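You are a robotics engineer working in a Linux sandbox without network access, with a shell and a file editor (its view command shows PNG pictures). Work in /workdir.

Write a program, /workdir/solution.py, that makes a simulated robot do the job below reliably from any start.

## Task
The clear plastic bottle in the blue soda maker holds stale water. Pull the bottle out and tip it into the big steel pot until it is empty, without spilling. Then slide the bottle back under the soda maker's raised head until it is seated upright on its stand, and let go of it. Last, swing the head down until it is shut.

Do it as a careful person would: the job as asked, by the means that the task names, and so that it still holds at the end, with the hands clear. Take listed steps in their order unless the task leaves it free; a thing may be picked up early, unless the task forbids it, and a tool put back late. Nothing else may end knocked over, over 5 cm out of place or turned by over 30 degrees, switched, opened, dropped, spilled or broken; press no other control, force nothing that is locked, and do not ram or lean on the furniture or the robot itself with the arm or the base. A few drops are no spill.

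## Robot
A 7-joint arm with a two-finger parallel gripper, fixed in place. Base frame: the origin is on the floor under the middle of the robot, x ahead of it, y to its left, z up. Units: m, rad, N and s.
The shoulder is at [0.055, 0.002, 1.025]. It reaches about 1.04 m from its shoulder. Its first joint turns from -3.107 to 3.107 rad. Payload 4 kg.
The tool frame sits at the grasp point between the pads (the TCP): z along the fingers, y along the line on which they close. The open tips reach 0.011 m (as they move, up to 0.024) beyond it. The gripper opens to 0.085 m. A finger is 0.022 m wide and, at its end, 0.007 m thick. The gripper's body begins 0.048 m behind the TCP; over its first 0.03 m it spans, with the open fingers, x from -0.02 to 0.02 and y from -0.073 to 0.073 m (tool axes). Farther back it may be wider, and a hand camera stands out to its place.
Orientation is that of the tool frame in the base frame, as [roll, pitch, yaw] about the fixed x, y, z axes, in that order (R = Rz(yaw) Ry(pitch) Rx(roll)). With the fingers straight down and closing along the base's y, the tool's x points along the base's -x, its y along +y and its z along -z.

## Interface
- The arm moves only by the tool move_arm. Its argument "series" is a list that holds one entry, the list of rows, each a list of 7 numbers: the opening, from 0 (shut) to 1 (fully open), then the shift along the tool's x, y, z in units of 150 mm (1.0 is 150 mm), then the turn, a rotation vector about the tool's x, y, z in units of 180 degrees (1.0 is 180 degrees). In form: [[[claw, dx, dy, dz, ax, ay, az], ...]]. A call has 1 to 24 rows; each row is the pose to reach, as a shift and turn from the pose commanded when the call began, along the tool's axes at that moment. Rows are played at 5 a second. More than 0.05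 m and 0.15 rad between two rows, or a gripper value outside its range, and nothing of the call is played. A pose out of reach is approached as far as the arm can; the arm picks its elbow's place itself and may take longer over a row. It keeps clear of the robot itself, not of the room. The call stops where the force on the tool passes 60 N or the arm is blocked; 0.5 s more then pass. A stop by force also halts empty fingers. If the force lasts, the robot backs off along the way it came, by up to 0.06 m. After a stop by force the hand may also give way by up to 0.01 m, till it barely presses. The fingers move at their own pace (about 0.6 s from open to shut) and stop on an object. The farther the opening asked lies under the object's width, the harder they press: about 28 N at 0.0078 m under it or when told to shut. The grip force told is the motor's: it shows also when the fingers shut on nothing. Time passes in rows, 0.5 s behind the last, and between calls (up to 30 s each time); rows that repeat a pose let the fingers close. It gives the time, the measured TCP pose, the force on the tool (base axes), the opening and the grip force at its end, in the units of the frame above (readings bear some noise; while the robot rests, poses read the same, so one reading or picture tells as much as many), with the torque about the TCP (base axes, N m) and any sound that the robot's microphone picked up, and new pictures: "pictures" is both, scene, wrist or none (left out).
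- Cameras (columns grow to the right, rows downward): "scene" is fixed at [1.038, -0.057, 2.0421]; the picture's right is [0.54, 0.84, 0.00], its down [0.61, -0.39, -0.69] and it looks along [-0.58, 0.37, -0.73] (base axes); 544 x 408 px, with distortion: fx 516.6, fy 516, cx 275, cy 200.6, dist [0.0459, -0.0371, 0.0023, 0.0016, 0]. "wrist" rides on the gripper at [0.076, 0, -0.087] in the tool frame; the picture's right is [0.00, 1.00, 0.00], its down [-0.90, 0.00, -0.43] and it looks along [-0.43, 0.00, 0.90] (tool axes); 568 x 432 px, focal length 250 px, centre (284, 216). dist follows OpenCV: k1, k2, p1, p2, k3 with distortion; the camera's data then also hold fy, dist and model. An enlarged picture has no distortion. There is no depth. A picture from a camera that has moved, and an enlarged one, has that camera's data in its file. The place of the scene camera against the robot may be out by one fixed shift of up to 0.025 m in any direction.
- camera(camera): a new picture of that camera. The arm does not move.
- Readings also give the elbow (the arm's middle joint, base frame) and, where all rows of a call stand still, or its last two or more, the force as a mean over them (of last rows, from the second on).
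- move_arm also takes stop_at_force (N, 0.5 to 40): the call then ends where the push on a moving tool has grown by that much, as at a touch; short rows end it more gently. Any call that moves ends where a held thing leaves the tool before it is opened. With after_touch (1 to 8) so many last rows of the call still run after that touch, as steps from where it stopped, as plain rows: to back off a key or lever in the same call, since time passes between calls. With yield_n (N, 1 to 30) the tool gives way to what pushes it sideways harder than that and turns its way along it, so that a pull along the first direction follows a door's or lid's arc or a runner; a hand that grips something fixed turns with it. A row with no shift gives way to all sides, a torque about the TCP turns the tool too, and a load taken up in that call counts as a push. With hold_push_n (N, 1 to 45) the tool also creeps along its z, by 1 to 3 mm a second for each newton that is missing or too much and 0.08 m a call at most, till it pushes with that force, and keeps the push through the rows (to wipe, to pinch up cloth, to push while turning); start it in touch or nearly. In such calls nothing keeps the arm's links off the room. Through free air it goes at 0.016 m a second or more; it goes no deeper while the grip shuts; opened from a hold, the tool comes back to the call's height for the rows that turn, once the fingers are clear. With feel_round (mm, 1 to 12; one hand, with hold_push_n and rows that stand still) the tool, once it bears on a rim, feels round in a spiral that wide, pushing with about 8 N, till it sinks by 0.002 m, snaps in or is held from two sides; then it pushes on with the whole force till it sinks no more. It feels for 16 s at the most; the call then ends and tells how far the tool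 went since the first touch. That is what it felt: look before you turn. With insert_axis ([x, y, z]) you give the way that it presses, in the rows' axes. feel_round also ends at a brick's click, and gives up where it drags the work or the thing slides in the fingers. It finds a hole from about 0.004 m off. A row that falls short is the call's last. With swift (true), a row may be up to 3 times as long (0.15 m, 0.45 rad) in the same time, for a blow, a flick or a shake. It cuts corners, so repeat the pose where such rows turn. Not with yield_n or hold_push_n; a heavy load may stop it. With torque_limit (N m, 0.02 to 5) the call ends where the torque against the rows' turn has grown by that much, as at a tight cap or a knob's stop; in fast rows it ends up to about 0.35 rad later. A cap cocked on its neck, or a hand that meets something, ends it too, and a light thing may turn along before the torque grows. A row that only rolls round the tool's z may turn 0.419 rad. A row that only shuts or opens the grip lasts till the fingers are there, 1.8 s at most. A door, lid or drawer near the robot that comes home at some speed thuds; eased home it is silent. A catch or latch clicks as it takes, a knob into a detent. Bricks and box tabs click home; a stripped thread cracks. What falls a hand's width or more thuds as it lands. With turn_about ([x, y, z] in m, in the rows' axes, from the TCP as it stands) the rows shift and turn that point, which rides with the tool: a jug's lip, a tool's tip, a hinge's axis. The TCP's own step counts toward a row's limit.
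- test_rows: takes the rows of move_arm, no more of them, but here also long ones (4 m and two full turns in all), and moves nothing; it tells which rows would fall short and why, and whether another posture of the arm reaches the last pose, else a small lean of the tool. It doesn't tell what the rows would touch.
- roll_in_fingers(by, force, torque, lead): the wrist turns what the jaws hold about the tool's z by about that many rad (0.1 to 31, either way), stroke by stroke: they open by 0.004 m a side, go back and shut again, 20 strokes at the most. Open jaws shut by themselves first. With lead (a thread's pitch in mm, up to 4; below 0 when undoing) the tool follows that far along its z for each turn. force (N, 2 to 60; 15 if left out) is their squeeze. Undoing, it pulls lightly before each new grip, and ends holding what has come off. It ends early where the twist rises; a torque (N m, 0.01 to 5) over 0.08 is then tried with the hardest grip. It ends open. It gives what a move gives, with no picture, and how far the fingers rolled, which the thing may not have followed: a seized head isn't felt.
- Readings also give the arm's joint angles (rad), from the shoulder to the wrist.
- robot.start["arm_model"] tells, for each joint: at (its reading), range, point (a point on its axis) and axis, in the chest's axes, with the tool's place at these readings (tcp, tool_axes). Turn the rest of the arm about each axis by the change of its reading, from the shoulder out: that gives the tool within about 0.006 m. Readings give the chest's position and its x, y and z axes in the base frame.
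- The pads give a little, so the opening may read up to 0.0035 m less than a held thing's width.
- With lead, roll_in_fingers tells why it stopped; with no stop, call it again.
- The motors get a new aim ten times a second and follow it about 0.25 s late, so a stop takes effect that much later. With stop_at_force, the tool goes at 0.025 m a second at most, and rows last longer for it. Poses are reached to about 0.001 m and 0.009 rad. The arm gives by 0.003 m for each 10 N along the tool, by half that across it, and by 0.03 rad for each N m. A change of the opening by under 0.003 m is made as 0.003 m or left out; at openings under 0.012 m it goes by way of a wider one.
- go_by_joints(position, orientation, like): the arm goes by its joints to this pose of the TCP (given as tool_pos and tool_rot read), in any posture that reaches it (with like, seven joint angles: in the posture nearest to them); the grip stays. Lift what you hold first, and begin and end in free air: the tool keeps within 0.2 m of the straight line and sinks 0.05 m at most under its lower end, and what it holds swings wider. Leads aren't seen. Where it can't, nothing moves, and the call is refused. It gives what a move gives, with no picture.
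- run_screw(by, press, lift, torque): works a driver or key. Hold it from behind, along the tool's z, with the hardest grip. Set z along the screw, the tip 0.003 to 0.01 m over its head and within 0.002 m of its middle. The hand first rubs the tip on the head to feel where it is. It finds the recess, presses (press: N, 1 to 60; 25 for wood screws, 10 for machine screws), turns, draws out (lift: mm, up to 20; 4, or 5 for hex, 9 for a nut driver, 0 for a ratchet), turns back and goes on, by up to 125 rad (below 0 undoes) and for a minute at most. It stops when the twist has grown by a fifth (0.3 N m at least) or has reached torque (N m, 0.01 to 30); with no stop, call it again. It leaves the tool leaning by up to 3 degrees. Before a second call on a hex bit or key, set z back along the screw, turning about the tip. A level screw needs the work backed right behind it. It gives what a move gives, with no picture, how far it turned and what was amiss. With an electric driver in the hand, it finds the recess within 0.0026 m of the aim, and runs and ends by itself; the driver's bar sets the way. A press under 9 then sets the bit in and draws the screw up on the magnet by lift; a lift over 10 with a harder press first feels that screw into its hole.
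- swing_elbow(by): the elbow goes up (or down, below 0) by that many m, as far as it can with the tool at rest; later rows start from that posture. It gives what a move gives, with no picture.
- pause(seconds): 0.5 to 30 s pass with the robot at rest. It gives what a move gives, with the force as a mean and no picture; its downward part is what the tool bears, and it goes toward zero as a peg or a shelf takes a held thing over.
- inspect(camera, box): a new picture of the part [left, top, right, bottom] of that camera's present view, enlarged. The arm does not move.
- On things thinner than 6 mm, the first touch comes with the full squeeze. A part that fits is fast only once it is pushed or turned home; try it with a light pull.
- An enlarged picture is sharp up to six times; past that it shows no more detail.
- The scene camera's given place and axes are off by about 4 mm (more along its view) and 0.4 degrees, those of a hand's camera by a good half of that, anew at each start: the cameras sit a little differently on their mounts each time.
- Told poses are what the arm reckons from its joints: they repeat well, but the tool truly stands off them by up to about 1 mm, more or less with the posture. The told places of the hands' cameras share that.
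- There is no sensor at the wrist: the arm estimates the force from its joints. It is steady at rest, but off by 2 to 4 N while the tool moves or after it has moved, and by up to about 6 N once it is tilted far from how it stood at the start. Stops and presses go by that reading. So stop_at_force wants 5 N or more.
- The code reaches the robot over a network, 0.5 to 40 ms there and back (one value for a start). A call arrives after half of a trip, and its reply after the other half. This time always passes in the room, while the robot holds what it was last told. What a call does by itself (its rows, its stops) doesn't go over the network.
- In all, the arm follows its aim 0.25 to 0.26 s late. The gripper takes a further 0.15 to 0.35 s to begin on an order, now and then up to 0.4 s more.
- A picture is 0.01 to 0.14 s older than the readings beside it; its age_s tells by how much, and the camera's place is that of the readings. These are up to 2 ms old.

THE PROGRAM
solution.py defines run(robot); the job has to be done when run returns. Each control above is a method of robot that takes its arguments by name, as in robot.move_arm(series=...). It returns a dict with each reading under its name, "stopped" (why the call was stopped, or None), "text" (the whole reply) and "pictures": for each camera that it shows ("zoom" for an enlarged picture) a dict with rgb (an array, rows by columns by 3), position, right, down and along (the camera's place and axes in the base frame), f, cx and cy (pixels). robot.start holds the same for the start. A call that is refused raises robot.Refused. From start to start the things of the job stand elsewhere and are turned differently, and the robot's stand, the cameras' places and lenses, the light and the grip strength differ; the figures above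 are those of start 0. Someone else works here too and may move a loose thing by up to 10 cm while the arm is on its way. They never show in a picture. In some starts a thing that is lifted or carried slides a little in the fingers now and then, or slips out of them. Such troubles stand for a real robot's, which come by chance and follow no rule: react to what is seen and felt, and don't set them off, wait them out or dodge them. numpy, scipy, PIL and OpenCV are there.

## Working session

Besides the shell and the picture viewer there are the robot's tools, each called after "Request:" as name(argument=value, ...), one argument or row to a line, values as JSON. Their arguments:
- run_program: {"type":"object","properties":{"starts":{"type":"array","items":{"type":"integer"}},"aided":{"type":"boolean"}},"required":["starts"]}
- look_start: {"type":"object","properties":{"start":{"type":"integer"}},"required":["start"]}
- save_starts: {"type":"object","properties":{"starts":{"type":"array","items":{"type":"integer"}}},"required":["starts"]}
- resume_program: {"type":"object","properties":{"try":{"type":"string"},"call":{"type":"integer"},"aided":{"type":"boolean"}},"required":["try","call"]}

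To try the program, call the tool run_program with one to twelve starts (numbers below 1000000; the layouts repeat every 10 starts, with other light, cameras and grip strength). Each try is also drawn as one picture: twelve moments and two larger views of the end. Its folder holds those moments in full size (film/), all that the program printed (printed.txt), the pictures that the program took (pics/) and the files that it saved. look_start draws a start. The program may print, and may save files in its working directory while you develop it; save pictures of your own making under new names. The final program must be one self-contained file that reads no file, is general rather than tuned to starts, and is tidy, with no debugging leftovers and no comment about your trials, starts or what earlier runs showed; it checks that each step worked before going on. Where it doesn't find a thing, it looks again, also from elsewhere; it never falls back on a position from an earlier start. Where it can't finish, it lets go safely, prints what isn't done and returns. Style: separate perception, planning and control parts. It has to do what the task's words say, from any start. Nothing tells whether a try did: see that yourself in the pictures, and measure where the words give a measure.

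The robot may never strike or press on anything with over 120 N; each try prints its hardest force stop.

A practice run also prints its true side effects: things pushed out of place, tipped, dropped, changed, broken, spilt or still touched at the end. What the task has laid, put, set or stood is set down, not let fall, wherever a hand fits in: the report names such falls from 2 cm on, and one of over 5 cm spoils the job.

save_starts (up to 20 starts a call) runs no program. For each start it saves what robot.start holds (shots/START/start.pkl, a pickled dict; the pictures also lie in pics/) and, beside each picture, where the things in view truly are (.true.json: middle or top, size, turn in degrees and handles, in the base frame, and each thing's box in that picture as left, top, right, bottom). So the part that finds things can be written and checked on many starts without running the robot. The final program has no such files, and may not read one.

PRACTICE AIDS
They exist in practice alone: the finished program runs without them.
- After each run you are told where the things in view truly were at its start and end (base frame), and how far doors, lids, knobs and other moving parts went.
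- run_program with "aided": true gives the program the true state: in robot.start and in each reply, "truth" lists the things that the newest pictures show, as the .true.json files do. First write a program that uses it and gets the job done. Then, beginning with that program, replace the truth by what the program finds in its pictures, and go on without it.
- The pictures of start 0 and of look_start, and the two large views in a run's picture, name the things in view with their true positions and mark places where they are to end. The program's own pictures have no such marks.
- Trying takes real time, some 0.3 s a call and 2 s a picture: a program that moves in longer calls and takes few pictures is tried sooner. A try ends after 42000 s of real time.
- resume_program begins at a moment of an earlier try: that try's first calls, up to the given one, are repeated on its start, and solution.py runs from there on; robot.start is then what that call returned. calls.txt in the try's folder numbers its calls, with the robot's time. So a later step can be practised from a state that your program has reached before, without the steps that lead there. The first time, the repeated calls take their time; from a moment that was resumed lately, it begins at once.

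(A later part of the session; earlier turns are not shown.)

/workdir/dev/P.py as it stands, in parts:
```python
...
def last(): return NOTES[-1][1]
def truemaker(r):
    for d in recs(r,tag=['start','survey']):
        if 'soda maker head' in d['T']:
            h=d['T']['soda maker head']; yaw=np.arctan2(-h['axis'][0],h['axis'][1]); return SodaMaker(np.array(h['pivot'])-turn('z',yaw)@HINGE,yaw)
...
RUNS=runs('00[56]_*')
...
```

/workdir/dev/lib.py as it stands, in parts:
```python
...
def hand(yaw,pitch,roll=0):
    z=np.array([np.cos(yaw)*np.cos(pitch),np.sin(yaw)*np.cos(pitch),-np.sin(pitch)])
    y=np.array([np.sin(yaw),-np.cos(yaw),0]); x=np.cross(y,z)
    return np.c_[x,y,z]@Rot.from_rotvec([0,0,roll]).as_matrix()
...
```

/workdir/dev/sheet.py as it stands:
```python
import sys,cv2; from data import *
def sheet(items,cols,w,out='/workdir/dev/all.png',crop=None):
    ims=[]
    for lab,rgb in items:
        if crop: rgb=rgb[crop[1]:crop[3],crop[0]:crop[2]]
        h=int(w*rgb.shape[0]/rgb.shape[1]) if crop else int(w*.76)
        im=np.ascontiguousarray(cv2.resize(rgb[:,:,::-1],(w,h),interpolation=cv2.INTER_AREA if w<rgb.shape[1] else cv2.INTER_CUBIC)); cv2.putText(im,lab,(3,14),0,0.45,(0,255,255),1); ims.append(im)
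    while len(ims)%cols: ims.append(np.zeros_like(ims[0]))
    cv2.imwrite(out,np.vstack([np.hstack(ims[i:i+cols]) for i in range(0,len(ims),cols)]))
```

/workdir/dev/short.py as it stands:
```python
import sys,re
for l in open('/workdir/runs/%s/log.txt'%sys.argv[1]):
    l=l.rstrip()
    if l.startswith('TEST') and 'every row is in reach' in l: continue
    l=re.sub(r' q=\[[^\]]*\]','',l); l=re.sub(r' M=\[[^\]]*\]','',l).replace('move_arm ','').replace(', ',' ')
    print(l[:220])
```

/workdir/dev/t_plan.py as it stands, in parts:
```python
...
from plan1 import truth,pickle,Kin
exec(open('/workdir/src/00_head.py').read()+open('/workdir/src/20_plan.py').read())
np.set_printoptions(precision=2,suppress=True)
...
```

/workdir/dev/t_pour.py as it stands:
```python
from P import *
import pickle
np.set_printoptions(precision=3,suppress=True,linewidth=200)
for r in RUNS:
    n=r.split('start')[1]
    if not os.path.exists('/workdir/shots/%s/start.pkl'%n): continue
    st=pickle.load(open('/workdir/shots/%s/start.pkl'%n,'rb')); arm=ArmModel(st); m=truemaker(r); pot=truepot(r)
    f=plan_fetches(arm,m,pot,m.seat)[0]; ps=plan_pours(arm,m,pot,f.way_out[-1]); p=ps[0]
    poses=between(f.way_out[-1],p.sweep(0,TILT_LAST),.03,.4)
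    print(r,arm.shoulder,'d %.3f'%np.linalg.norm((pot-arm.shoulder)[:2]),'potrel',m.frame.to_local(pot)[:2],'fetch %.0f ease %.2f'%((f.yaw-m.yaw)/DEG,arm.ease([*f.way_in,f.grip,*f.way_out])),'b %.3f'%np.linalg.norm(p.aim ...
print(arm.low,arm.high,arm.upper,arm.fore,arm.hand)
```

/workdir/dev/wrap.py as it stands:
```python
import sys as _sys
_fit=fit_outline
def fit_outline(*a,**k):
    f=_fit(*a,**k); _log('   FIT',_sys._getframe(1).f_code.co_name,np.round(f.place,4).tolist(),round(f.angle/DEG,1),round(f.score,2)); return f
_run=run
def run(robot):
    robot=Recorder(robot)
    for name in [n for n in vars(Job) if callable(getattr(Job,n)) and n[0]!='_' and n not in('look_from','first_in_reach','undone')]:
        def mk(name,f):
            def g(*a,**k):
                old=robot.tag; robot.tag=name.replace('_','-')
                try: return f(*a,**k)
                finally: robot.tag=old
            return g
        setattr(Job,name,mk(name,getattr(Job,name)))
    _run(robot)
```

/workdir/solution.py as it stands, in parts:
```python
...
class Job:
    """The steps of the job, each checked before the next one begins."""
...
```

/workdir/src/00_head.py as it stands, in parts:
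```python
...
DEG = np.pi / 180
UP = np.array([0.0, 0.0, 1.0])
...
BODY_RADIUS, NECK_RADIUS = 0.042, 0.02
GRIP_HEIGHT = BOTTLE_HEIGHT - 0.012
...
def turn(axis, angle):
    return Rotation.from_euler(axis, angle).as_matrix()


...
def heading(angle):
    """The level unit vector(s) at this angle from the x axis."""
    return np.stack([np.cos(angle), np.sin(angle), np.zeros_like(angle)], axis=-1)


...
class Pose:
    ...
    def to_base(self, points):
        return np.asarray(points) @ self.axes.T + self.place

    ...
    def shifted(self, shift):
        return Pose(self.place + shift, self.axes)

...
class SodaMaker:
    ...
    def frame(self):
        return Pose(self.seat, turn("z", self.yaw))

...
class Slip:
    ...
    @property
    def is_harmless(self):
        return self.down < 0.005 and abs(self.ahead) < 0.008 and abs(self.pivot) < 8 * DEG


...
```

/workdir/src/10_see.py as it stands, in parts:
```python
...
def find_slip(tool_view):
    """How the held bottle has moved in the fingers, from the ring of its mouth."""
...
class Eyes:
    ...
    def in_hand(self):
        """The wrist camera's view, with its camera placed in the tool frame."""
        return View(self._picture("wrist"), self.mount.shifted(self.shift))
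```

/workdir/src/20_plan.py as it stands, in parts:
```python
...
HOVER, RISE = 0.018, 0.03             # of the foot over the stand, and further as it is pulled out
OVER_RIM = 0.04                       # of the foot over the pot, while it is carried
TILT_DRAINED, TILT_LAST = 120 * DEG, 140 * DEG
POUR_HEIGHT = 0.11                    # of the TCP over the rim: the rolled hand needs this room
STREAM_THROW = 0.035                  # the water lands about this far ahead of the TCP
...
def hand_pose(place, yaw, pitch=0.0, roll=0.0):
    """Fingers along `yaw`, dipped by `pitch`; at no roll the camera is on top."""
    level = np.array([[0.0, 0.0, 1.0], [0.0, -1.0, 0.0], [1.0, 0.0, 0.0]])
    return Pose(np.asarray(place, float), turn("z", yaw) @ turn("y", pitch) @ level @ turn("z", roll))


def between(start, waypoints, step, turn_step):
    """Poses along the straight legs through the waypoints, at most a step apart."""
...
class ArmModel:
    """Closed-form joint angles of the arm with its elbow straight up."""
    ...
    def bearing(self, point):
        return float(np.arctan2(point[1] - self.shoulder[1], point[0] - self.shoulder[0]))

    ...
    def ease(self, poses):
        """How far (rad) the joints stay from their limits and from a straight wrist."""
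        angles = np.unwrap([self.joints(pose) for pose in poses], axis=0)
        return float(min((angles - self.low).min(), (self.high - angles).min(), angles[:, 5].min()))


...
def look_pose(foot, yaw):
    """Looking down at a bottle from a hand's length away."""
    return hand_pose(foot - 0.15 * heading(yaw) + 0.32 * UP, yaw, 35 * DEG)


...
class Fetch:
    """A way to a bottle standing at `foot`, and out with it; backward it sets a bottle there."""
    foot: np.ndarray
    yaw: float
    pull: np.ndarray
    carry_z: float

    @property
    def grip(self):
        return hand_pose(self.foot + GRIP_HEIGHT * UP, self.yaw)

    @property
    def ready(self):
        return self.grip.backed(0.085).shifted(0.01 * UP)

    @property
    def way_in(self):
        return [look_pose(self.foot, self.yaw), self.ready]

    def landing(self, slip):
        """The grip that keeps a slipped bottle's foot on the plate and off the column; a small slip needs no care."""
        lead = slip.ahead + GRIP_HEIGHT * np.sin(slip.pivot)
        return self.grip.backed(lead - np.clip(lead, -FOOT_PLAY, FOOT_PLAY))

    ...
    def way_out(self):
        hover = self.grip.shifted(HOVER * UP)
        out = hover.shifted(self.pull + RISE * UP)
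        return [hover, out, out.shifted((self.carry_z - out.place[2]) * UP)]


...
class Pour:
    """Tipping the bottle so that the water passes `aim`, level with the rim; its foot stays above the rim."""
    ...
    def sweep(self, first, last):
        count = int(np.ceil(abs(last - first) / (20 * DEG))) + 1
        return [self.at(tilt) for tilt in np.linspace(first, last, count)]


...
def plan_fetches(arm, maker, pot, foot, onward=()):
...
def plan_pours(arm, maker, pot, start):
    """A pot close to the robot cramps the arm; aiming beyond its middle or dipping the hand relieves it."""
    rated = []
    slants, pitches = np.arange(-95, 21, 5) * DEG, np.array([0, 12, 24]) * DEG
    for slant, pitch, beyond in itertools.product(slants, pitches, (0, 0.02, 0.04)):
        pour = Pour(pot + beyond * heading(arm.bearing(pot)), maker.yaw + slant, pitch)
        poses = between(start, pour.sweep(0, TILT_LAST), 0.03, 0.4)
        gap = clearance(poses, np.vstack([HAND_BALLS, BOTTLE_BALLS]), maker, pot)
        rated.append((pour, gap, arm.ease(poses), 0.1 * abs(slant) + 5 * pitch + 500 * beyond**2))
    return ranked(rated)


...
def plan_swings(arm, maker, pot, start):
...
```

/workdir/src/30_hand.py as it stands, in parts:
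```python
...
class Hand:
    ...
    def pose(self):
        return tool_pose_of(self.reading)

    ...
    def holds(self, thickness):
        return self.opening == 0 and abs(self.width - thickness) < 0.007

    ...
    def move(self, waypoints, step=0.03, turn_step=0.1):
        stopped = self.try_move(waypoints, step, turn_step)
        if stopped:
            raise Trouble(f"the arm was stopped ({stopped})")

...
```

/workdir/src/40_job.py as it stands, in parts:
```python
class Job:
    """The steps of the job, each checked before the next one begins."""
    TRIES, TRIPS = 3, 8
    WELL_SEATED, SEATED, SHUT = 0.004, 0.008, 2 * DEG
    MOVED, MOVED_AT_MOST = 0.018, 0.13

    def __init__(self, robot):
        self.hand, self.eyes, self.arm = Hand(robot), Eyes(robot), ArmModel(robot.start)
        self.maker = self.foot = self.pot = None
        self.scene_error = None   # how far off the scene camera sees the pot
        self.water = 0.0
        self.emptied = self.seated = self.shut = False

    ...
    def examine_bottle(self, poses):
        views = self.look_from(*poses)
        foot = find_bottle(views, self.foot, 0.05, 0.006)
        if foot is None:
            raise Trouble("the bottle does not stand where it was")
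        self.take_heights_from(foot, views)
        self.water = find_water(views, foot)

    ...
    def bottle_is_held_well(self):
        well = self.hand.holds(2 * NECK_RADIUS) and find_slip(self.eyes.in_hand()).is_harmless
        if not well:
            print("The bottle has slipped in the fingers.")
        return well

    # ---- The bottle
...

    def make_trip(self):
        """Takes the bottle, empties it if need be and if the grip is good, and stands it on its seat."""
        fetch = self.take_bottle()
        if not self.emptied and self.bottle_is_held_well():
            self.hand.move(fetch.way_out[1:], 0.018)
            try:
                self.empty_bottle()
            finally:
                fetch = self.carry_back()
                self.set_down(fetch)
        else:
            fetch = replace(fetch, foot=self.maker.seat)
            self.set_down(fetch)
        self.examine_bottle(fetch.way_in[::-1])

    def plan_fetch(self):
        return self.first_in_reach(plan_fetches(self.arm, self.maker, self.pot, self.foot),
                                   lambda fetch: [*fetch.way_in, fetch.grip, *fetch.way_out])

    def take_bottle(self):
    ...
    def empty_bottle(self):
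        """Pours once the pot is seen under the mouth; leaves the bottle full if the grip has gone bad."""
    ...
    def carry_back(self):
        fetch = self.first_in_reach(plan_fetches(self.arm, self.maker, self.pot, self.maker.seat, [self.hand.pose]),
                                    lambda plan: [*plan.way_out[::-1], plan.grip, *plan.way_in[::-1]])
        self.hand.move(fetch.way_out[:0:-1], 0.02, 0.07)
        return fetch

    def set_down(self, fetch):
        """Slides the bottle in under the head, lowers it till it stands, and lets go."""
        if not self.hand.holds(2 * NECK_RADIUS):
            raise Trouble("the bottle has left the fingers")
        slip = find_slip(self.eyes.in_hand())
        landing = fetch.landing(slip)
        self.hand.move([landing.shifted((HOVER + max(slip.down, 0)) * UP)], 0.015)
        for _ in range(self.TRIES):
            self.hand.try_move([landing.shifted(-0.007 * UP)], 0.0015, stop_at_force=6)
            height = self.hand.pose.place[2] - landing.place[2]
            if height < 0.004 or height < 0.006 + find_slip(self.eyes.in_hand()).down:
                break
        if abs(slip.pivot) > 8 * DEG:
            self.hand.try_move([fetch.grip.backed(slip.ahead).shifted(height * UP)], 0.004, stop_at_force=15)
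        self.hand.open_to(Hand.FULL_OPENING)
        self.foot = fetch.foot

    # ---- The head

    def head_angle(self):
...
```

View /workdir/runs/009_start30/film.png

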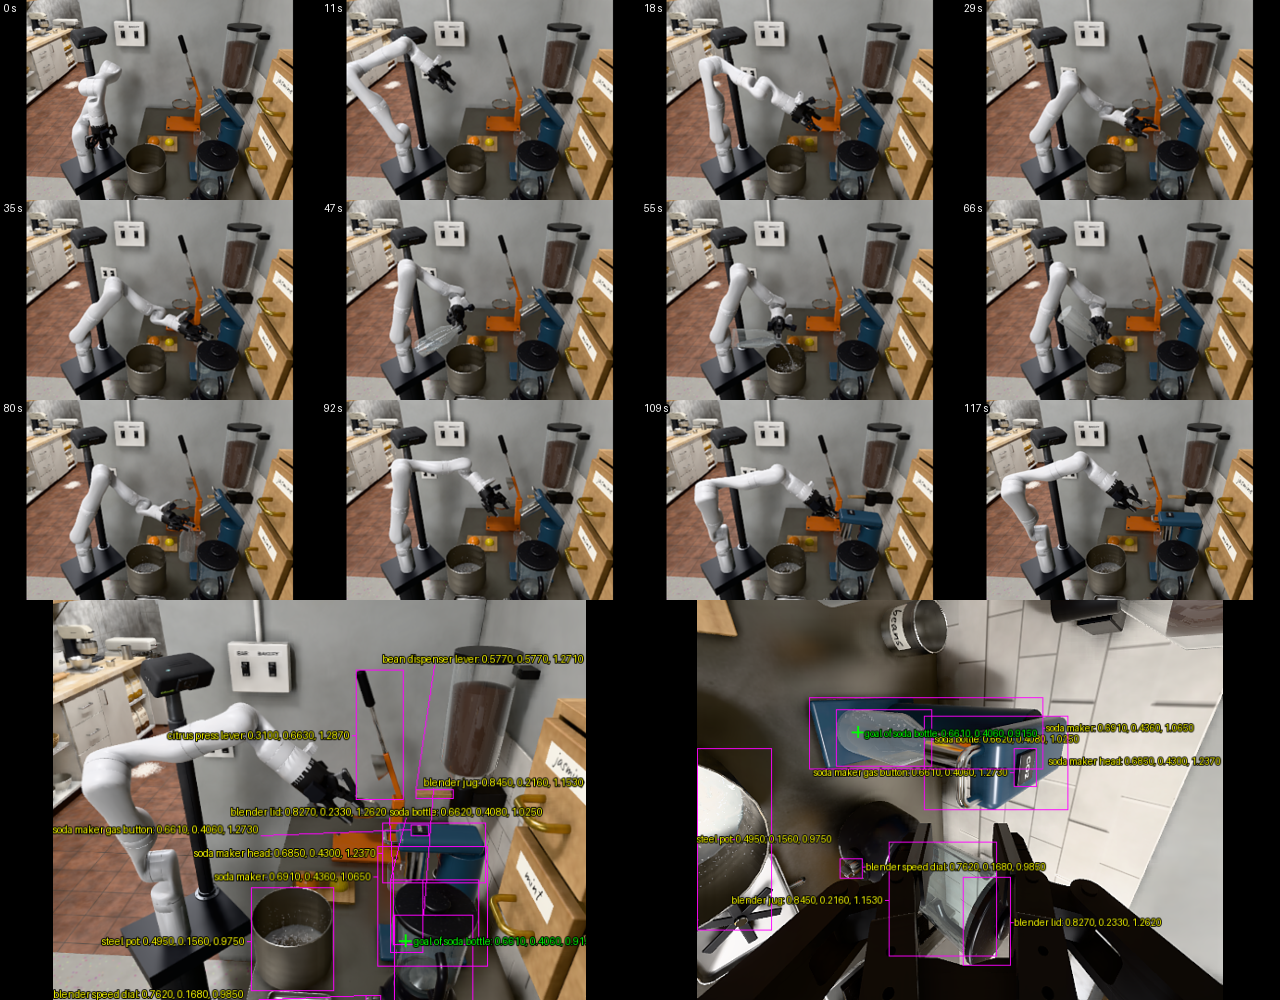

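```bash
cd /workdir; python dev/short.py 009_start42 | cut -c1-110 | grep 'slip\|set-down' | head -12; python - <<'E'
def sub(path,a,b):
    s=open(path).read(); assert s.count(a)==1,(path,a,s.count(a)); open(path,'w').write(s.replace(a,b))
J='src/40_job.py'
s=open(J).read()
a=s.index('    def make_trip(self):'); b=s.index('    def plan_fetch(self):')
s=s[:a]+'''    def make_trip(self):
        """Takes the bottle, empties it if need be and stands it on its seat; after a slip, where it stood."""
        fetch = self.take_bottle()
        if not self.bottle_is_held_well():
            self.set_down(fetch)
        elif self.emptied:
            self.set_down(replace(fetch, foot=self.maker.seat))
        else:
            self.hand.move(fetch.way_out[1:], 0.018)
            try:
                self.empty_bottle()
            finally:
                self.set_down(self.carry_back())

'''+s[b:]
open(J,'w').write(s)
sub(J,'''        """Slides the bottle in under the head, lowers it till it stands, and lets go."""''','''        """Slides the bottle over its place, lowers it till it stands, lets go and looks at it."""''')
sub(J,'''        self.hand.move([landing.shifted((HOVER + max(slip.down, 0)) * UP)], 0.015)
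''','''        height = np.clip(self.hand.pose.place[2] - landing.place[2], HOVER, HOVER + max(slip.down, 0))
        self.hand.move([landing.shifted(height * UP)], 0.015)
''')
sub(J,'''        self.foot = fetch.foot

''','''        self.foot = fetch.foot
        self.examine_bottle(fetch.way_in[::-1])

''')
sub(J,'''        well = self.hand.holds(2 * NECK_RADIUS) and find_slip(self.eyes.in_hand()).is_harmless
        if not well:
            print("The bottle has slipped in the fingers.")
        return well
''','''        """Each new grip is judged a little less strictly than the last."""
        if self.hand.holds(2 * NECK_RADIUS) and find_slip(self.eyes.in_hand()).severity < 1 + 0.25 * self.slips:
            return True
        print("The bottle has slipped in the fingers.")
        self.slips += 1
        return False
''')
sub(J,"        self.water = 0.0\n","        self.water, self.slips = 0.0, 0\n")
sub(J,"TRIES, TRIPS = 3, 8","TRIES, TRIPS = 3, 10")
sub('src/00_head.py','''    def is_harmless(self):
        return self.down < 0.005 and abs(self.ahead) < 0.008 and abs(self.pivot) < 8 * DEG
''','''    def severity(self):
        """Up to 1, the grip is as good as a fresh one."""
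        return max(self.down / 0.005, abs(self.ahead) / 0.008, abs(self.pivot) / (8 * DEG))
''')
E
cd dev; python mock.py 005_start4 none slip_lift slip_pour lost pot_early pot_gone bottle_moved 2>/dev/null | grep -v released
cat > t_rand.py <<'E'
from P import *
import pickle
np.set_printoptions(precision=2,suppress=True,linewidth=200)
arm=ArmModel(pickle.load(open('/workdir/shots/2/start.pkl','rb'))); rs=np.random.RandomState(1)
for k in range(36):
    yaw=rs.choice([0,0,45,-45,90,-90])*DEG; d=rs.uniform(.55,.76); lat=rs.uniform(-.3,.32)
    seat=turn('z',yaw)@[d,lat,0]+.915*UP; m=SodaMaker(seat,yaw); rel=[rs.uniform(-.3,-.21),rs.uniform(-.08,.08)]; pot=m.frame.to_base([*rel,.135])
    o='yaw %3.0f d %.2f lat %5.2f rel %s potd %.2f '%(yaw/DEG,d,lat,np.array(rel),np.linalg.norm((pot-arm.shoulder)[:2]))
    fs=plan_fetches(arm,m,pot,m.seat)
    o+='look %.2f '%arm.ease([look_pose(seat,yaw)])
    if not fs: print(o,'NO FETCH'); continue
    f=fs[0]; o+='fetch %3.0f %.2f '%((f.yaw-yaw)/DEG,arm.ease([*f.way_in,f.grip,*f.way_out])); ps=plan_pours(arm,m,pot,f.way_out[-1])
    if not ps: print(o,'NO POUR'); continue
    p=ps[0]; o+='pour %3.0f %2.0f %.2f ease %.2f '%((p.yaw-yaw)/DEG,p.pitch/DEG,np.linalg.norm(p.aim-pot),arm.ease(between(f.way_out[-1],p.sweep(0,TILT_LAST),.03,.4)))
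    w=plan_swings(arm,m,pot,look_pose(seat,yaw).shifted(-.04*heading(yaw))); print(o,'swings',len(w))
E
python t_rand.py | sort; python - <<'E'
import sys; sys.path.insert(0,'/workdir/dev')
from P import *
for r in RUNS[:10]:
    m=truemaker(r); print(round(m.yaw/DEG),np.round((m.seat@m.frame.axes)[:2]*100),end='; ')
E
```

```text
   FIT find_slip [0.013 -0.0005 0.001] 3.5 0.14
   FIT find_slip [-0.0085 0.0 0.0015] -1.0 0.65
   FIT find_slip [0.0135 -0.0005 0.0] 3.5 0.13
   FIT find_slip [-0.0075 0.0 0.0005] -2.0 0.66
23 set-down t=29.1 p=[0.6196 0.0866 1.1594] F=[-2.4 -3.1 -3.2] w=0.0380 g=39
24 set-down t=32.5 p=[0.6198 0.0862 1.1426] F=[-0.8 -2.7 2.9] w=0.0380 g=40 !! stopped in row 14: the force on
   FIT find_slip [0.014 -0.0005 -0.001] 2.8 0.14
   FIT find_slip [-0.0085 0.0 0.0015] -1.0 0.66
26 set-down t=34.5 p=[0.6198 0.0861 1.1425] F=[-1.03 -2.82 2.72] w=0.0851 g=0
   FIT find_slip [0.009 0.0 0.004] -0.3 0.51
   FIT find_slip [0.0085 0.0 0.0045] 0.0 0.5
   FIT find_slip [0.009 0.0 -0.0005] -1.8 0.52
== 005_start4 none
   poured 35.0
Done.
   calls 34 pics 21 t 83 cpu 1.3 gap 0.022
== 005_start4 slip_lift
The bottle has slipped in the fingers.
   poured 35.0
Done.
   calls 44 pics 28 t 98 cpu 1.6 gap 0.022
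== 005_start4 slip_pour
   poured 35.0
Done.
   calls 44 pics 28 t 98 cpu 1.5 gap 0.018
== 005_start4 lost
Looking again: the arm was stopped (left).
   poured 35.0
Done.
   calls 45 pics 28 t 101 cpu 1.5 gap 0.022
== 005_start4 pot_early
The pot has been moved.
   poured 35.0
Done.
   calls 36 pics 24 t 86 cpu 1.4 gap 0.019
== 005_start4 pot_gone
Looking again: the pot is not under the bottle.
Giving up: the standing bottle and the pot are not both in sight.
Not done: emptying the bottle, seating it, shutting the head.
   calls 30 pics 24 t 61 cpu 1.4 gap 0.022
== 005_start4 bottle_moved
Looking again: the bottle does not stand where it was.
   poured 35.0
Done.
   calls 41 pics 26 t 96 cpu 1.5 gap 0.022
yaw   0 d 0.55 lat  0.17 rel [-0.21  0.04] potd 0.34 look 0.61 fetch -35 0.31 pour -15  0 0.00 ease 0.13  swings 16
yaw   0 d 0.55 lat -0.26 rel [-0.21  0.01] potd 0.37 look 0.76 fetch  20 0.42 pour -90 24 0.02 ease 0.33  swings 15
yaw   0 d 0.56 lat  0.02 rel [-0.28 -0.02] potd 0.21 look 0.50 fetch -40 0.35 pour -40 24 0.04 ease -0.10  swings 16
yaw   0 d 0.56 lat -0.15 rel [-0.22  0.01] potd 0.30 look 0.59 fetch -45 0.09 pour -80  0 0.02 ease 0.06  swings 16
yaw   0 d 0.57 lat -0.18 rel [-0.27 -0.02] potd 0.31 look 0.65 fetch  25 0.39 pour -85 12 0.00 ease 0.09  swings 15
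yaw   0 d 0.59 lat -0.12 rel [-0.29  0.05] potd 0.25 look 0.59 fetch -45 0.22 pour -65  0 0.04 ease -0.02  swings 16
yaw   0 d 0.64 lat  0.25 rel [-0.27  0.01] potd 0.41 look 0.84 fetch -30 0.40 pour -15  0 0.00 ease 0.25  swings 15
yaw   0 d 0.65 lat  0.04 rel [-0.23 -0.07] potd 0.36 look 0.59 fetch -30 0.36 pour -60  0 0.00 ease 0.15  swings 16
yaw   0 d 0.65 lat  0.17 rel [-0.26 -0.04] potd 0.35 look 0.72 fetch -25 0.54 pour -30  0 0.00 ease 0.14  swings 16
yaw   0 d 0.70 lat  0.32 rel [-0.28 -0.06] potd 0.43 look 1.02 fetch -25 0.44 pour -15  0 0.00 ease 0.29  swings 16
yaw   0 d 0.71 lat  0.14 rel [-0.23 -0.07] potd 0.43 look 0.70 fetch -25 0.56 pour -45  0 0.00 ease 0.29  swings 16
yaw   0 d 0.72 lat -0.20 rel [-0.3  -0.07] potd 0.45 look 0.80 fetch -40 0.35 pour -90  0 0.00 ease 0.36  swings 16
yaw   0 d 0.73 lat  0.25 rel [-0.29 -0.07] potd 0.42 look 0.87 fetch -25 0.58 pour -30  0 0.00 ease 0.26  swings 16
yaw   0 d 0.75 lat -0.13 rel [-0.28 -0.07] potd 0.45 look 0.64 fetch -35 0.39 pour -80  0 0.00 ease 0.35  swings 16
yaw  45 d 0.57 lat  0.29 rel [-0.26  0.01] potd 0.44 look 0.82 fetch -25 0.32 pour   0  0 0.00 ease 0.31  swings 15
yaw  45 d 0.61 lat  0.06 rel [-0.25  0.02] potd 0.34 look 0.62 fetch -40 0.40 pour -30  0 0.00 ease 0.12  swings 16
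yaw  45 d 0.63 lat  0.17 rel [-0.23 -0.03] potd 0.40 look 0.78 fetch -35 0.36 pour -25  0 0.00 ease 0.25  swings 16
yaw  45 d 0.72 lat -0.24 rel [-0.26  0.07] potd 0.43 look 0.77 fetch -45 0.46 pour -70  0 0.00 ease 0.30  swings 16
yaw  45 d 0.73 lat -0.11 rel [-0.25 -0.01] potd 0.43 look 0.55 fetch -30 0.38 pour -65  0 0.00 ease 0.29  swings 16
yaw  45 d 0.73 lat -0.24 rel [-0.26  0.07] potd 0.44 look 0.75 fetch -45 0.49 pour -70  0 0.00 ease 0.33  swings 16
yaw  90 d 0.56 lat  0.12 rel [-0.26  0.01] potd 0.35 look 0.61 fetch -35 0.36 pour -35  0 0.02 ease 0.01  swings 16
yaw  90 d 0.67 lat  0.13 rel [-0.29 -0.01] potd 0.42 look 0.78 fetch -25 0.60 pour -30  0 0.00 ease 0.21  swings 16
yaw  90 d 0.68 lat  0.17 rel [-0.27 -0.04] potd 0.45 look 0.79 fetch -25 0.57 pour -25  0 0.00 ease 0.29  swings 16
yaw  90 d 0.71 lat  0.25 rel [-0.3 -0. ] potd 0.51 look 0.68 fetch -25 0.47 pour   0  0 0.00 ease 0.25  swings 16
yaw  90 d 0.75 lat  0.05 rel [-0.3   0.05] potd 0.48 look 0.59 fetch -35 0.63 pour -30  0 0.00 ease 0.37  swings 16
yaw -45 d 0.56 lat  0.16 rel [-0.27 -0.05] potd 0.25 look 0.57 fetch -30 0.41 pour -30  0 0.04 ease -0.01  swings 16
yaw -45 d 0.60 lat  0.16 rel [-0.28  0.01] potd 0.30 look 0.62 fetch -30 0.48 pour -25  0 0.02 ease 0.08  swings 16
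yaw -90 d 0.58 lat -0.29 rel [-0.24 -0.05] potd 0.52 look 0.37 fetch -45 0.17 pour -95  0 0.00 ease 0.40  swings 15
yaw -90 d 0.66 lat  0.29 rel [-0.25  0.06] potd 0.50 look 0.83 fetch -25 0.63 pour -15  0 0.00 ease 0.42  swings 16
yaw -90 d 0.67 lat -0.22 rel [-0.29 -0.06] potd 0.51 look 0.67 fetch -45 0.37 pour -90  0 0.00 ease 0.39  swings 16
yaw -90 d 0.68 lat -0.10 rel [-0.25  0.06] potd 0.44 look 0.70 fetch -45 0.51 pour -65  0 0.00 ease 0.31  swings 16
yaw -90 d 0.70 lat  0.08 rel [-0.26  0.04] potd 0.44 look 0.51 fetch -40 0.67 pour -45  0 0.00 ease 0.33  swings 16
yaw -90 d 0.70 lat -0.26 rel [-0.23  0.04] potd 0.55 look 0.65 fetch -45 0.37 pour -70  0 0.00 ease 0.35  swings 16
yaw -90 d 0.74 lat  0.18 rel [-0.24 -0.07] potd 0.50 look 0.60 fetch -25 0.63 pour -45  0 0.00 ease 0.43  swings 16
yaw -90 d 0.74 lat -0.08 rel [-0.23  0.04] potd 0.53 look 0.64 fetch -45 0.63 pour -55  0 0.00 ease 0.36  swings 16
yaw -90 d 0.76 lat  0.28 rel [-0.29  0.08] potd 0.56 look 0.74 fetch -25 0.69 pour  -5  0 0.00 ease 0.35  swings 16
45 [ 76. -18.]; 0 [62. 17.]; 0 [62.  9.]; 0 [67. 12.]; 45 [ 68. -18.]; 0 [62. 26.]; 0 [62.  7.]; 45 [ 67. -28.]; -45 [57. 32.]; 45 [ 67. -18.]; 
```

```bash
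cd /workdir; python - <<'E'
def sub(path,a,b):
    s=open(path).read(); assert s.count(a)==1,(path,a,s.count(a)); open(path,'w').write(s.replace(a,b))
P='src/20_plan.py'
sub(P,'''    yaw: float
    pitch: float

    def at(self, tilt):
        upright = np.cos(tilt) * np.cos(self.pitch)
        foot_drop = GRIP_HEIGHT * upright + BODY_RADIUS * np.sqrt(1 - upright**2)
        height = max(POUR_HEIGHT - 0.07 * np.sin(self.pitch), foot_drop + OVER_RIM)
        place = self.aim - STREAM_THROW * heading(self.yaw + np.pi / 2) + height * UP
        return hand_pose(place, self.yaw, self.pitch, -tilt)
''','''    yaw: float

    def at(self, tilt):
        foot_drop = GRIP_HEIGHT * np.cos(tilt) + BODY_RADIUS * np.sin(tilt)
        height = max(POUR_HEIGHT, foot_drop + OVER_RIM)
        place = self.aim - STREAM_THROW * heading(self.yaw + np.pi / 2) + height * UP
        return hand_pose(place, self.yaw, roll=-tilt)
''')
sub(P,'''    """A pot close to the robot cramps the arm; aiming beyond its middle or dipping the hand relieves it."""
    rated = []
    slants, pitches = np.arange(-95, 21, 5) * DEG, np.array([0, 12, 24]) * DEG
    for slant, pitch, beyond in itertools.product(slants, pitches, (0, 0.02, 0.04)):
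        pour = Pour(pot + beyond * heading(arm.bearing(pot)), maker.yaw + slant, pitch)
''','''    """A pot close to the robot cramps the arm; aiming beyond its middle relieves it."""
    rated = []
    for slant, beyond in itertools.product(np.arange(-95, 21, 5) * DEG, (0, 0.02, 0.04)):
        pour = Pour(pot + beyond * heading(arm.bearing(pot)), maker.yaw + slant)
''')
sub(P,"0.1 * abs(slant) + 5 * pitch + 500","0.1 * abs(slant) + 500")
E
cd dev; cat > t_rand.py <<'E'
from P import *
import pickle
np.set_printoptions(precision=2,suppress=True,linewidth=200)
arm=ArmModel(pickle.load(open('/workdir/shots/2/start.pkl','rb'))); rs=np.random.RandomState(2); n=0
while n<150:
    yaw=rs.choice([0,0,45,-45])*DEG; d=rs.uniform(.55,.78); lat=rs.uniform(-.33,.33)
    if np.hypot(d,lat)<.6: continue
    n+=1
    seat=turn('z',yaw)@[d,lat,0]+.915*UP; m=SodaMaker(seat,yaw); rel=[rs.uniform(-.3,-.21),rs.uniform(-.08,.08)]; pot=m.frame.to_base([*rel,.135])
    o='yaw %3.0f d %.2f lat %5.2f rel %s potd %.2f '%(yaw/DEG,d,lat,np.array(rel),np.linalg.norm((pot-arm.shoulder)[:2]))
    fs=plan_fetches(arm,m,pot,m.seat)
    if not fs: print(o,'NO FETCH'); continue
    f=fs[0]; e1=arm.ease([*f.way_in,f.grip,*f.way_out]); o+='fetch %3.0f %.2f '%((f.yaw-yaw)/DEG,e1); ps=plan_pours(arm,m,pot,f.way_out[-1])
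    if not ps: print(o,'NO POUR'); continue
    p=ps[0]; e2=arm.ease(between(f.way_out[-1],p.sweep(0,TILT_LAST),.03,.4)); o+='pour %3.0f %.2f ease %.2f '%((p.yaw-yaw)/DEG,np.linalg.norm(p.aim-pot),e2)
    b=plan_fetches(arm,m,pot,m.seat,[p.at(0)])
    if min(e1,e2)<.06 or not b or f.yaw>yaw: print(o,len(b))
E
python t_rand.py | sort
```

```text
yaw   0 d 0.55 lat -0.32 rel [-0.22 -0.02] potd 0.44 fetch  25 0.29  NO POUR
yaw   0 d 0.56 lat -0.22 rel [-0.26  0.03] potd 0.30 fetch  25 0.38  NO POUR
yaw   0 d 0.56 lat -0.29 rel [-0.26 -0.03] potd 0.40 fetch  10 0.36  NO POUR
yaw   0 d 0.57 lat -0.25 rel [-0.25 -0.04] potd 0.39 fetch  10 0.36  NO POUR
yaw   0 d 0.59 lat -0.19 rel [-0.22  0.04] potd 0.33 fetch  25 0.46  NO POUR
yaw   0 d 0.59 lat -0.27 rel [-0.27 -0.05] potd 0.40 fetch  25 0.37  NO POUR
yaw   0 d 0.60 lat -0.10 rel [-0.29  0.08] potd 0.25 fetch -45 0.27 pour -50 0.04 ease -0.03  24
yaw   0 d 0.61 lat  0.02 rel [-0.29  0.05] potd 0.25 fetch -40 0.38 pour -30 0.04 ease -0.01  32
yaw   0 d 0.61 lat  0.09 rel [-0.28 -0.05] potd 0.26 fetch -30 0.40 pour -40 0.04 ease 0.01  38
yaw   0 d 0.61 lat -0.20 rel [-0.27  0.05] potd 0.31 fetch  20 0.40  NO POUR
yaw   0 d 0.61 lat -0.24 rel [-0.29  0.07] potd 0.30 fetch  15 0.42  NO POUR
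yaw   0 d 0.63 lat  0.11 rel [-0.29 -0.02] potd 0.28 fetch -25 0.37 pour -30 0.02 ease 0.01  44
yaw   0 d 0.63 lat -0.17 rel [-0.22  0.05] potd 0.37 fetch  25 0.52  NO POUR
yaw   0 d 0.65 lat -0.31 rel [-0.28 -0.08] potd 0.50 fetch -10 0.24  NO POUR
yaw   0 d 0.66 lat -0.25 rel [-0.28  0.04] potd 0.38 fetch  20 0.57  NO POUR
yaw  45 d 0.55 lat -0.25 rel [-0.21 -0.01] potd 0.36 fetch -45 0.05 pour -90 0.00 ease 0.17  6
yaw  45 d 0.58 lat -0.17 rel [-0.3  0. ] potd 0.27 fetch -45 0.23 pour -75 0.04 ease 0.03  20
yaw  45 d 0.64 lat -0.27 rel [-0.28  0.07] potd 0.34 fetch  15 0.44  NO POUR
yaw -45 d 0.56 lat -0.26 rel [-0.26 -0.06] potd 0.44 fetch  10 0.41  NO POUR
yaw -45 d 0.56 lat -0.29 rel [-0.3  -0.02] potd 0.41 fetch  15 0.47  NO POUR
yaw -45 d 0.58 lat -0.33 rel [-0.23 -0.07] potd 0.53 fetch -15 0.26  NO POUR
yaw -45 d 0.59 lat -0.23 rel [-0.3  -0.08] potd 0.44 fetch   5 0.38  NO POUR
yaw -45 d 0.59 lat -0.31 rel [-0.21  0.04] potd 0.45 fetch  20 0.41  NO POUR
yaw -45 d 0.66 lat -0.26 rel [-0.29  0.04] potd 0.42 fetch  20 0.56  NO POUR
```

```bash
cd /workdir; python - <<'E'
def sub(path,a,b):
    s=open(path).read(); assert s.count(a)==1,(path,a,s.count(a)); open(path,'w').write(s.replace(a,b))
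P='src/20_plan.py'
sub(P,'''    yaw: float

    def at(self, tilt):
''','''    yaw: float
    side: int   # the mouth tips to the hand's left (1) or right (-1)

    def at(self, tilt):
''')
sub(P,'''heading(self.yaw + np.pi / 2) + height * UP
        return hand_pose(place, self.yaw, roll=-tilt)
''','''heading(self.yaw + self.side * np.pi / 2) + height * UP
        return hand_pose(place, self.yaw, roll=-self.side * tilt)
''')
sub(P,'''    for slant, beyond in itertools.product(np.arange(-95, 21, 5) * DEG, (0, 0.02, 0.04)):
        pour = Pour(pot + beyond * heading(arm.bearing(pot)), maker.yaw + slant)
''','''    for side, slant, beyond in itertools.product((1, -1), np.arange(-95, 21, 5) * DEG, (0, 0.02, 0.04)):
        pour = Pour(pot + beyond * heading(arm.bearing(pot)), maker.yaw + side * slant, side)
''')
sub(P,"0.1 * abs(slant) + 500 * beyond**2","0.1 * abs(slant) + 500 * beyond**2 - 0.2 * side")
E
cd dev; sed -i "s/'pour %3.0f %.2f ease %.2f '%((p.yaw-yaw)\/DEG,/'pour %d %3.0f %.2f ease %.2f '%(p.side,(p.yaw-yaw)\/DEG,/" t_rand.py; sed -i 's/p.pitch\/DEG/p.side/' t_pour.py; (python t_rand.py | sort) & python t_pour.py | head -10; wait
```

```text
005_start0 [0.055 0.002 1.025] d 0.466 potrel [-0.295 -0.06 ] fetch -35 ease 0.41 b 0.000 pour -80 1 ease 0.37 gap 0.022
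005_start1 [ 0.06  -0.006  1.025] d 0.353 potrel [-0.24 -0.03] fetch -25 ease 0.52 b 0.000 pour -30 1 ease 0.13 gap 0.022
005_start2 [0.065 0.002 1.025] d 0.283 potrel [-0.275 -0.042] fetch -30 ease 0.40 b 0.040 pour -40 1 ease 0.07 gap 0.022
005_start3 [ 0.058 -0.005  1.025] d 0.405 potrel [-0.22  -0.039] fetch -40 ease 0.44 b 0.000 pour -40 1 ease 0.25 gap 0.022
005_start4 [0.055 0.002 1.025] d 0.460 potrel [-0.222 -0.057] fetch -45 ease 0.47 b 0.000 pour -80 1 ease 0.36 gap 0.022
005_start5 [ 0.055 -0.002  1.025] d 0.385 potrel [-0.231 -0.066] fetch -25 ease 0.46 b 0.000 pour -25 1 ease 0.20 gap 0.022
005_start6 [ 0.056 -0.003  1.025] d 0.313 potrel [-0.253 -0.049] fetch -30 ease 0.40 b 0.020 pour -45 1 ease 0.10 gap 0.022
005_start7 [0.065 0.001 1.025] d 0.498 potrel [-0.219 -0.049] fetch -45 ease 0.36 b 0.000 pour -85 1 ease 0.42 gap 0.022
005_start8 [ 0.06  -0.005  1.025] d 0.382 potrel [-0.241 -0.03 ] fetch -25 ease 0.38 b 0.000 pour -10 1 ease 0.19 gap 0.022
005_start19 [0.055 0.002 1.025] d 0.463 potrel [-0.221 -0.074] fetch -45 ease 0.41 b 0.000 pour -80 1 ease 0.36 gap 0.022
yaw   0 d 0.55 lat -0.32 rel [-0.22 -0.02] potd 0.44 fetch  25 0.29 pour -1   0 0.00 ease 0.29  6
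yaw   0 d 0.56 lat -0.22 rel [-0.26  0.03] potd 0.30 fetch  25 0.38 pour -1  10 0.02 ease 0.07  28
yaw   0 d 0.56 lat -0.29 rel [-0.26 -0.03] potd 0.40 fetch  10 0.36 pour -1   0 0.00 ease 0.24  37
yaw   0 d 0.57 lat -0.25 rel [-0.25 -0.04] potd 0.39 fetch  10 0.36 pour -1   5 0.00 ease 0.24  22
yaw   0 d 0.59 lat -0.19 rel [-0.22  0.04] potd 0.33 fetch  25 0.46 pour -1  25 0.02 ease 0.15  6
yaw   0 d 0.59 lat -0.27 rel [-0.27 -0.05] potd 0.40 fetch  25 0.37 pour -1   0 0.00 ease 0.23  34
yaw   0 d 0.60 lat -0.10 rel [-0.29  0.08] potd 0.25 fetch -45 0.27 pour 1 -50 0.04 ease -0.03  24
yaw   0 d 0.61 lat  0.02 rel [-0.29  0.05] potd 0.25 fetch -40 0.38 pour 1 -30 0.04 ease -0.01  32
yaw   0 d 0.61 lat  0.09 rel [-0.28 -0.05] potd 0.26 fetch -30 0.40 pour 1 -40 0.04 ease 0.01  38
yaw   0 d 0.61 lat -0.20 rel [-0.27  0.05] potd 0.31 fetch  20 0.40 pour -1  25 0.02 ease 0.07  27
yaw   0 d 0.61 lat -0.24 rel [-0.29  0.07] potd 0.30 fetch  15 0.42 pour -1  15 0.02 ease 0.07  30
yaw   0 d 0.63 lat  0.11 rel [-0.29 -0.02] potd 0.28 fetch -25 0.37 pour 1 -30 0.02 ease 0.01  44
yaw   0 d 0.63 lat -0.17 rel [-0.22  0.05] potd 0.37 fetch  25 0.52 pour -1  30 0.00 ease 0.16  4
yaw   0 d 0.66 lat -0.25 rel [-0.28  0.04] potd 0.38 fetch  20 0.57 pour -1  20 0.00 ease 0.20  30
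yaw  45 d 0.55 lat -0.25 rel [-0.21 -0.01] potd 0.36 fetch -45 0.05 pour 1 -90 0.00 ease 0.17  6
yaw  45 d 0.58 lat -0.17 rel [-0.3  0. ] potd 0.27 fetch -45 0.23 pour 1 -75 0.04 ease 0.03  20
yaw  45 d 0.64 lat -0.27 rel [-0.28  0.07] potd 0.34 fetch  15 0.44 pour -1  25 0.00 ease 0.12  29
yaw -45 d 0.56 lat -0.26 rel [-0.26 -0.06] potd 0.44 fetch  10 0.41 pour -1   0 0.00 ease 0.33  37
yaw -45 d 0.56 lat -0.29 rel [-0.3  -0.02] potd 0.41 fetch  15 0.47 pour -1  -5 0.00 ease 0.28  39
yaw -45 d 0.59 lat -0.23 rel [-0.3  -0.08] potd 0.44 fetch   5 0.38 pour -1   0 0.00 ease 0.30  34
yaw -45 d 0.59 lat -0.31 rel [-0.21  0.04] potd 0.45 fetch  20 0.41 pour -1  10 0.00 ease 0.36  5
yaw -45 d 0.66 lat -0.26 rel [-0.29  0.04] potd 0.42 fetch  20 0.56 pour -1  15 0.00 ease 0.28  34
```

```bash
cd /workdir; cat > dev/hack.py <<'E'
_pf=plan_fetches
def plan_fetches(arm,maker,*a):
    fs=_pf(arm,maker,*a)
    return [f for f in fs if f.yaw-maker.yaw>5*DEG] if maker.yaw>0.5 else fs
_sv=Job.survey
def _survey(s):
    first=s.pot is None; _sv(s)
    if first and abs(s.maker.yaw)<0.5:
        s.pot=s.pot+np.array([0.02,-0.09,0]) if s.maker.seat[1]<0.2 else s.pot+np.array([-0.03,0.085,0])
        if s.maker.seat[1]>0.2: s.scene_error=None
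Job.survey=_survey
E
cat src/[0-9]*.py dev/hack.py dev/rec.py dev/wrap.py > solution.py; python -m pyflakes solution.py
```

```text
python3.13: No module named pyflakes
```

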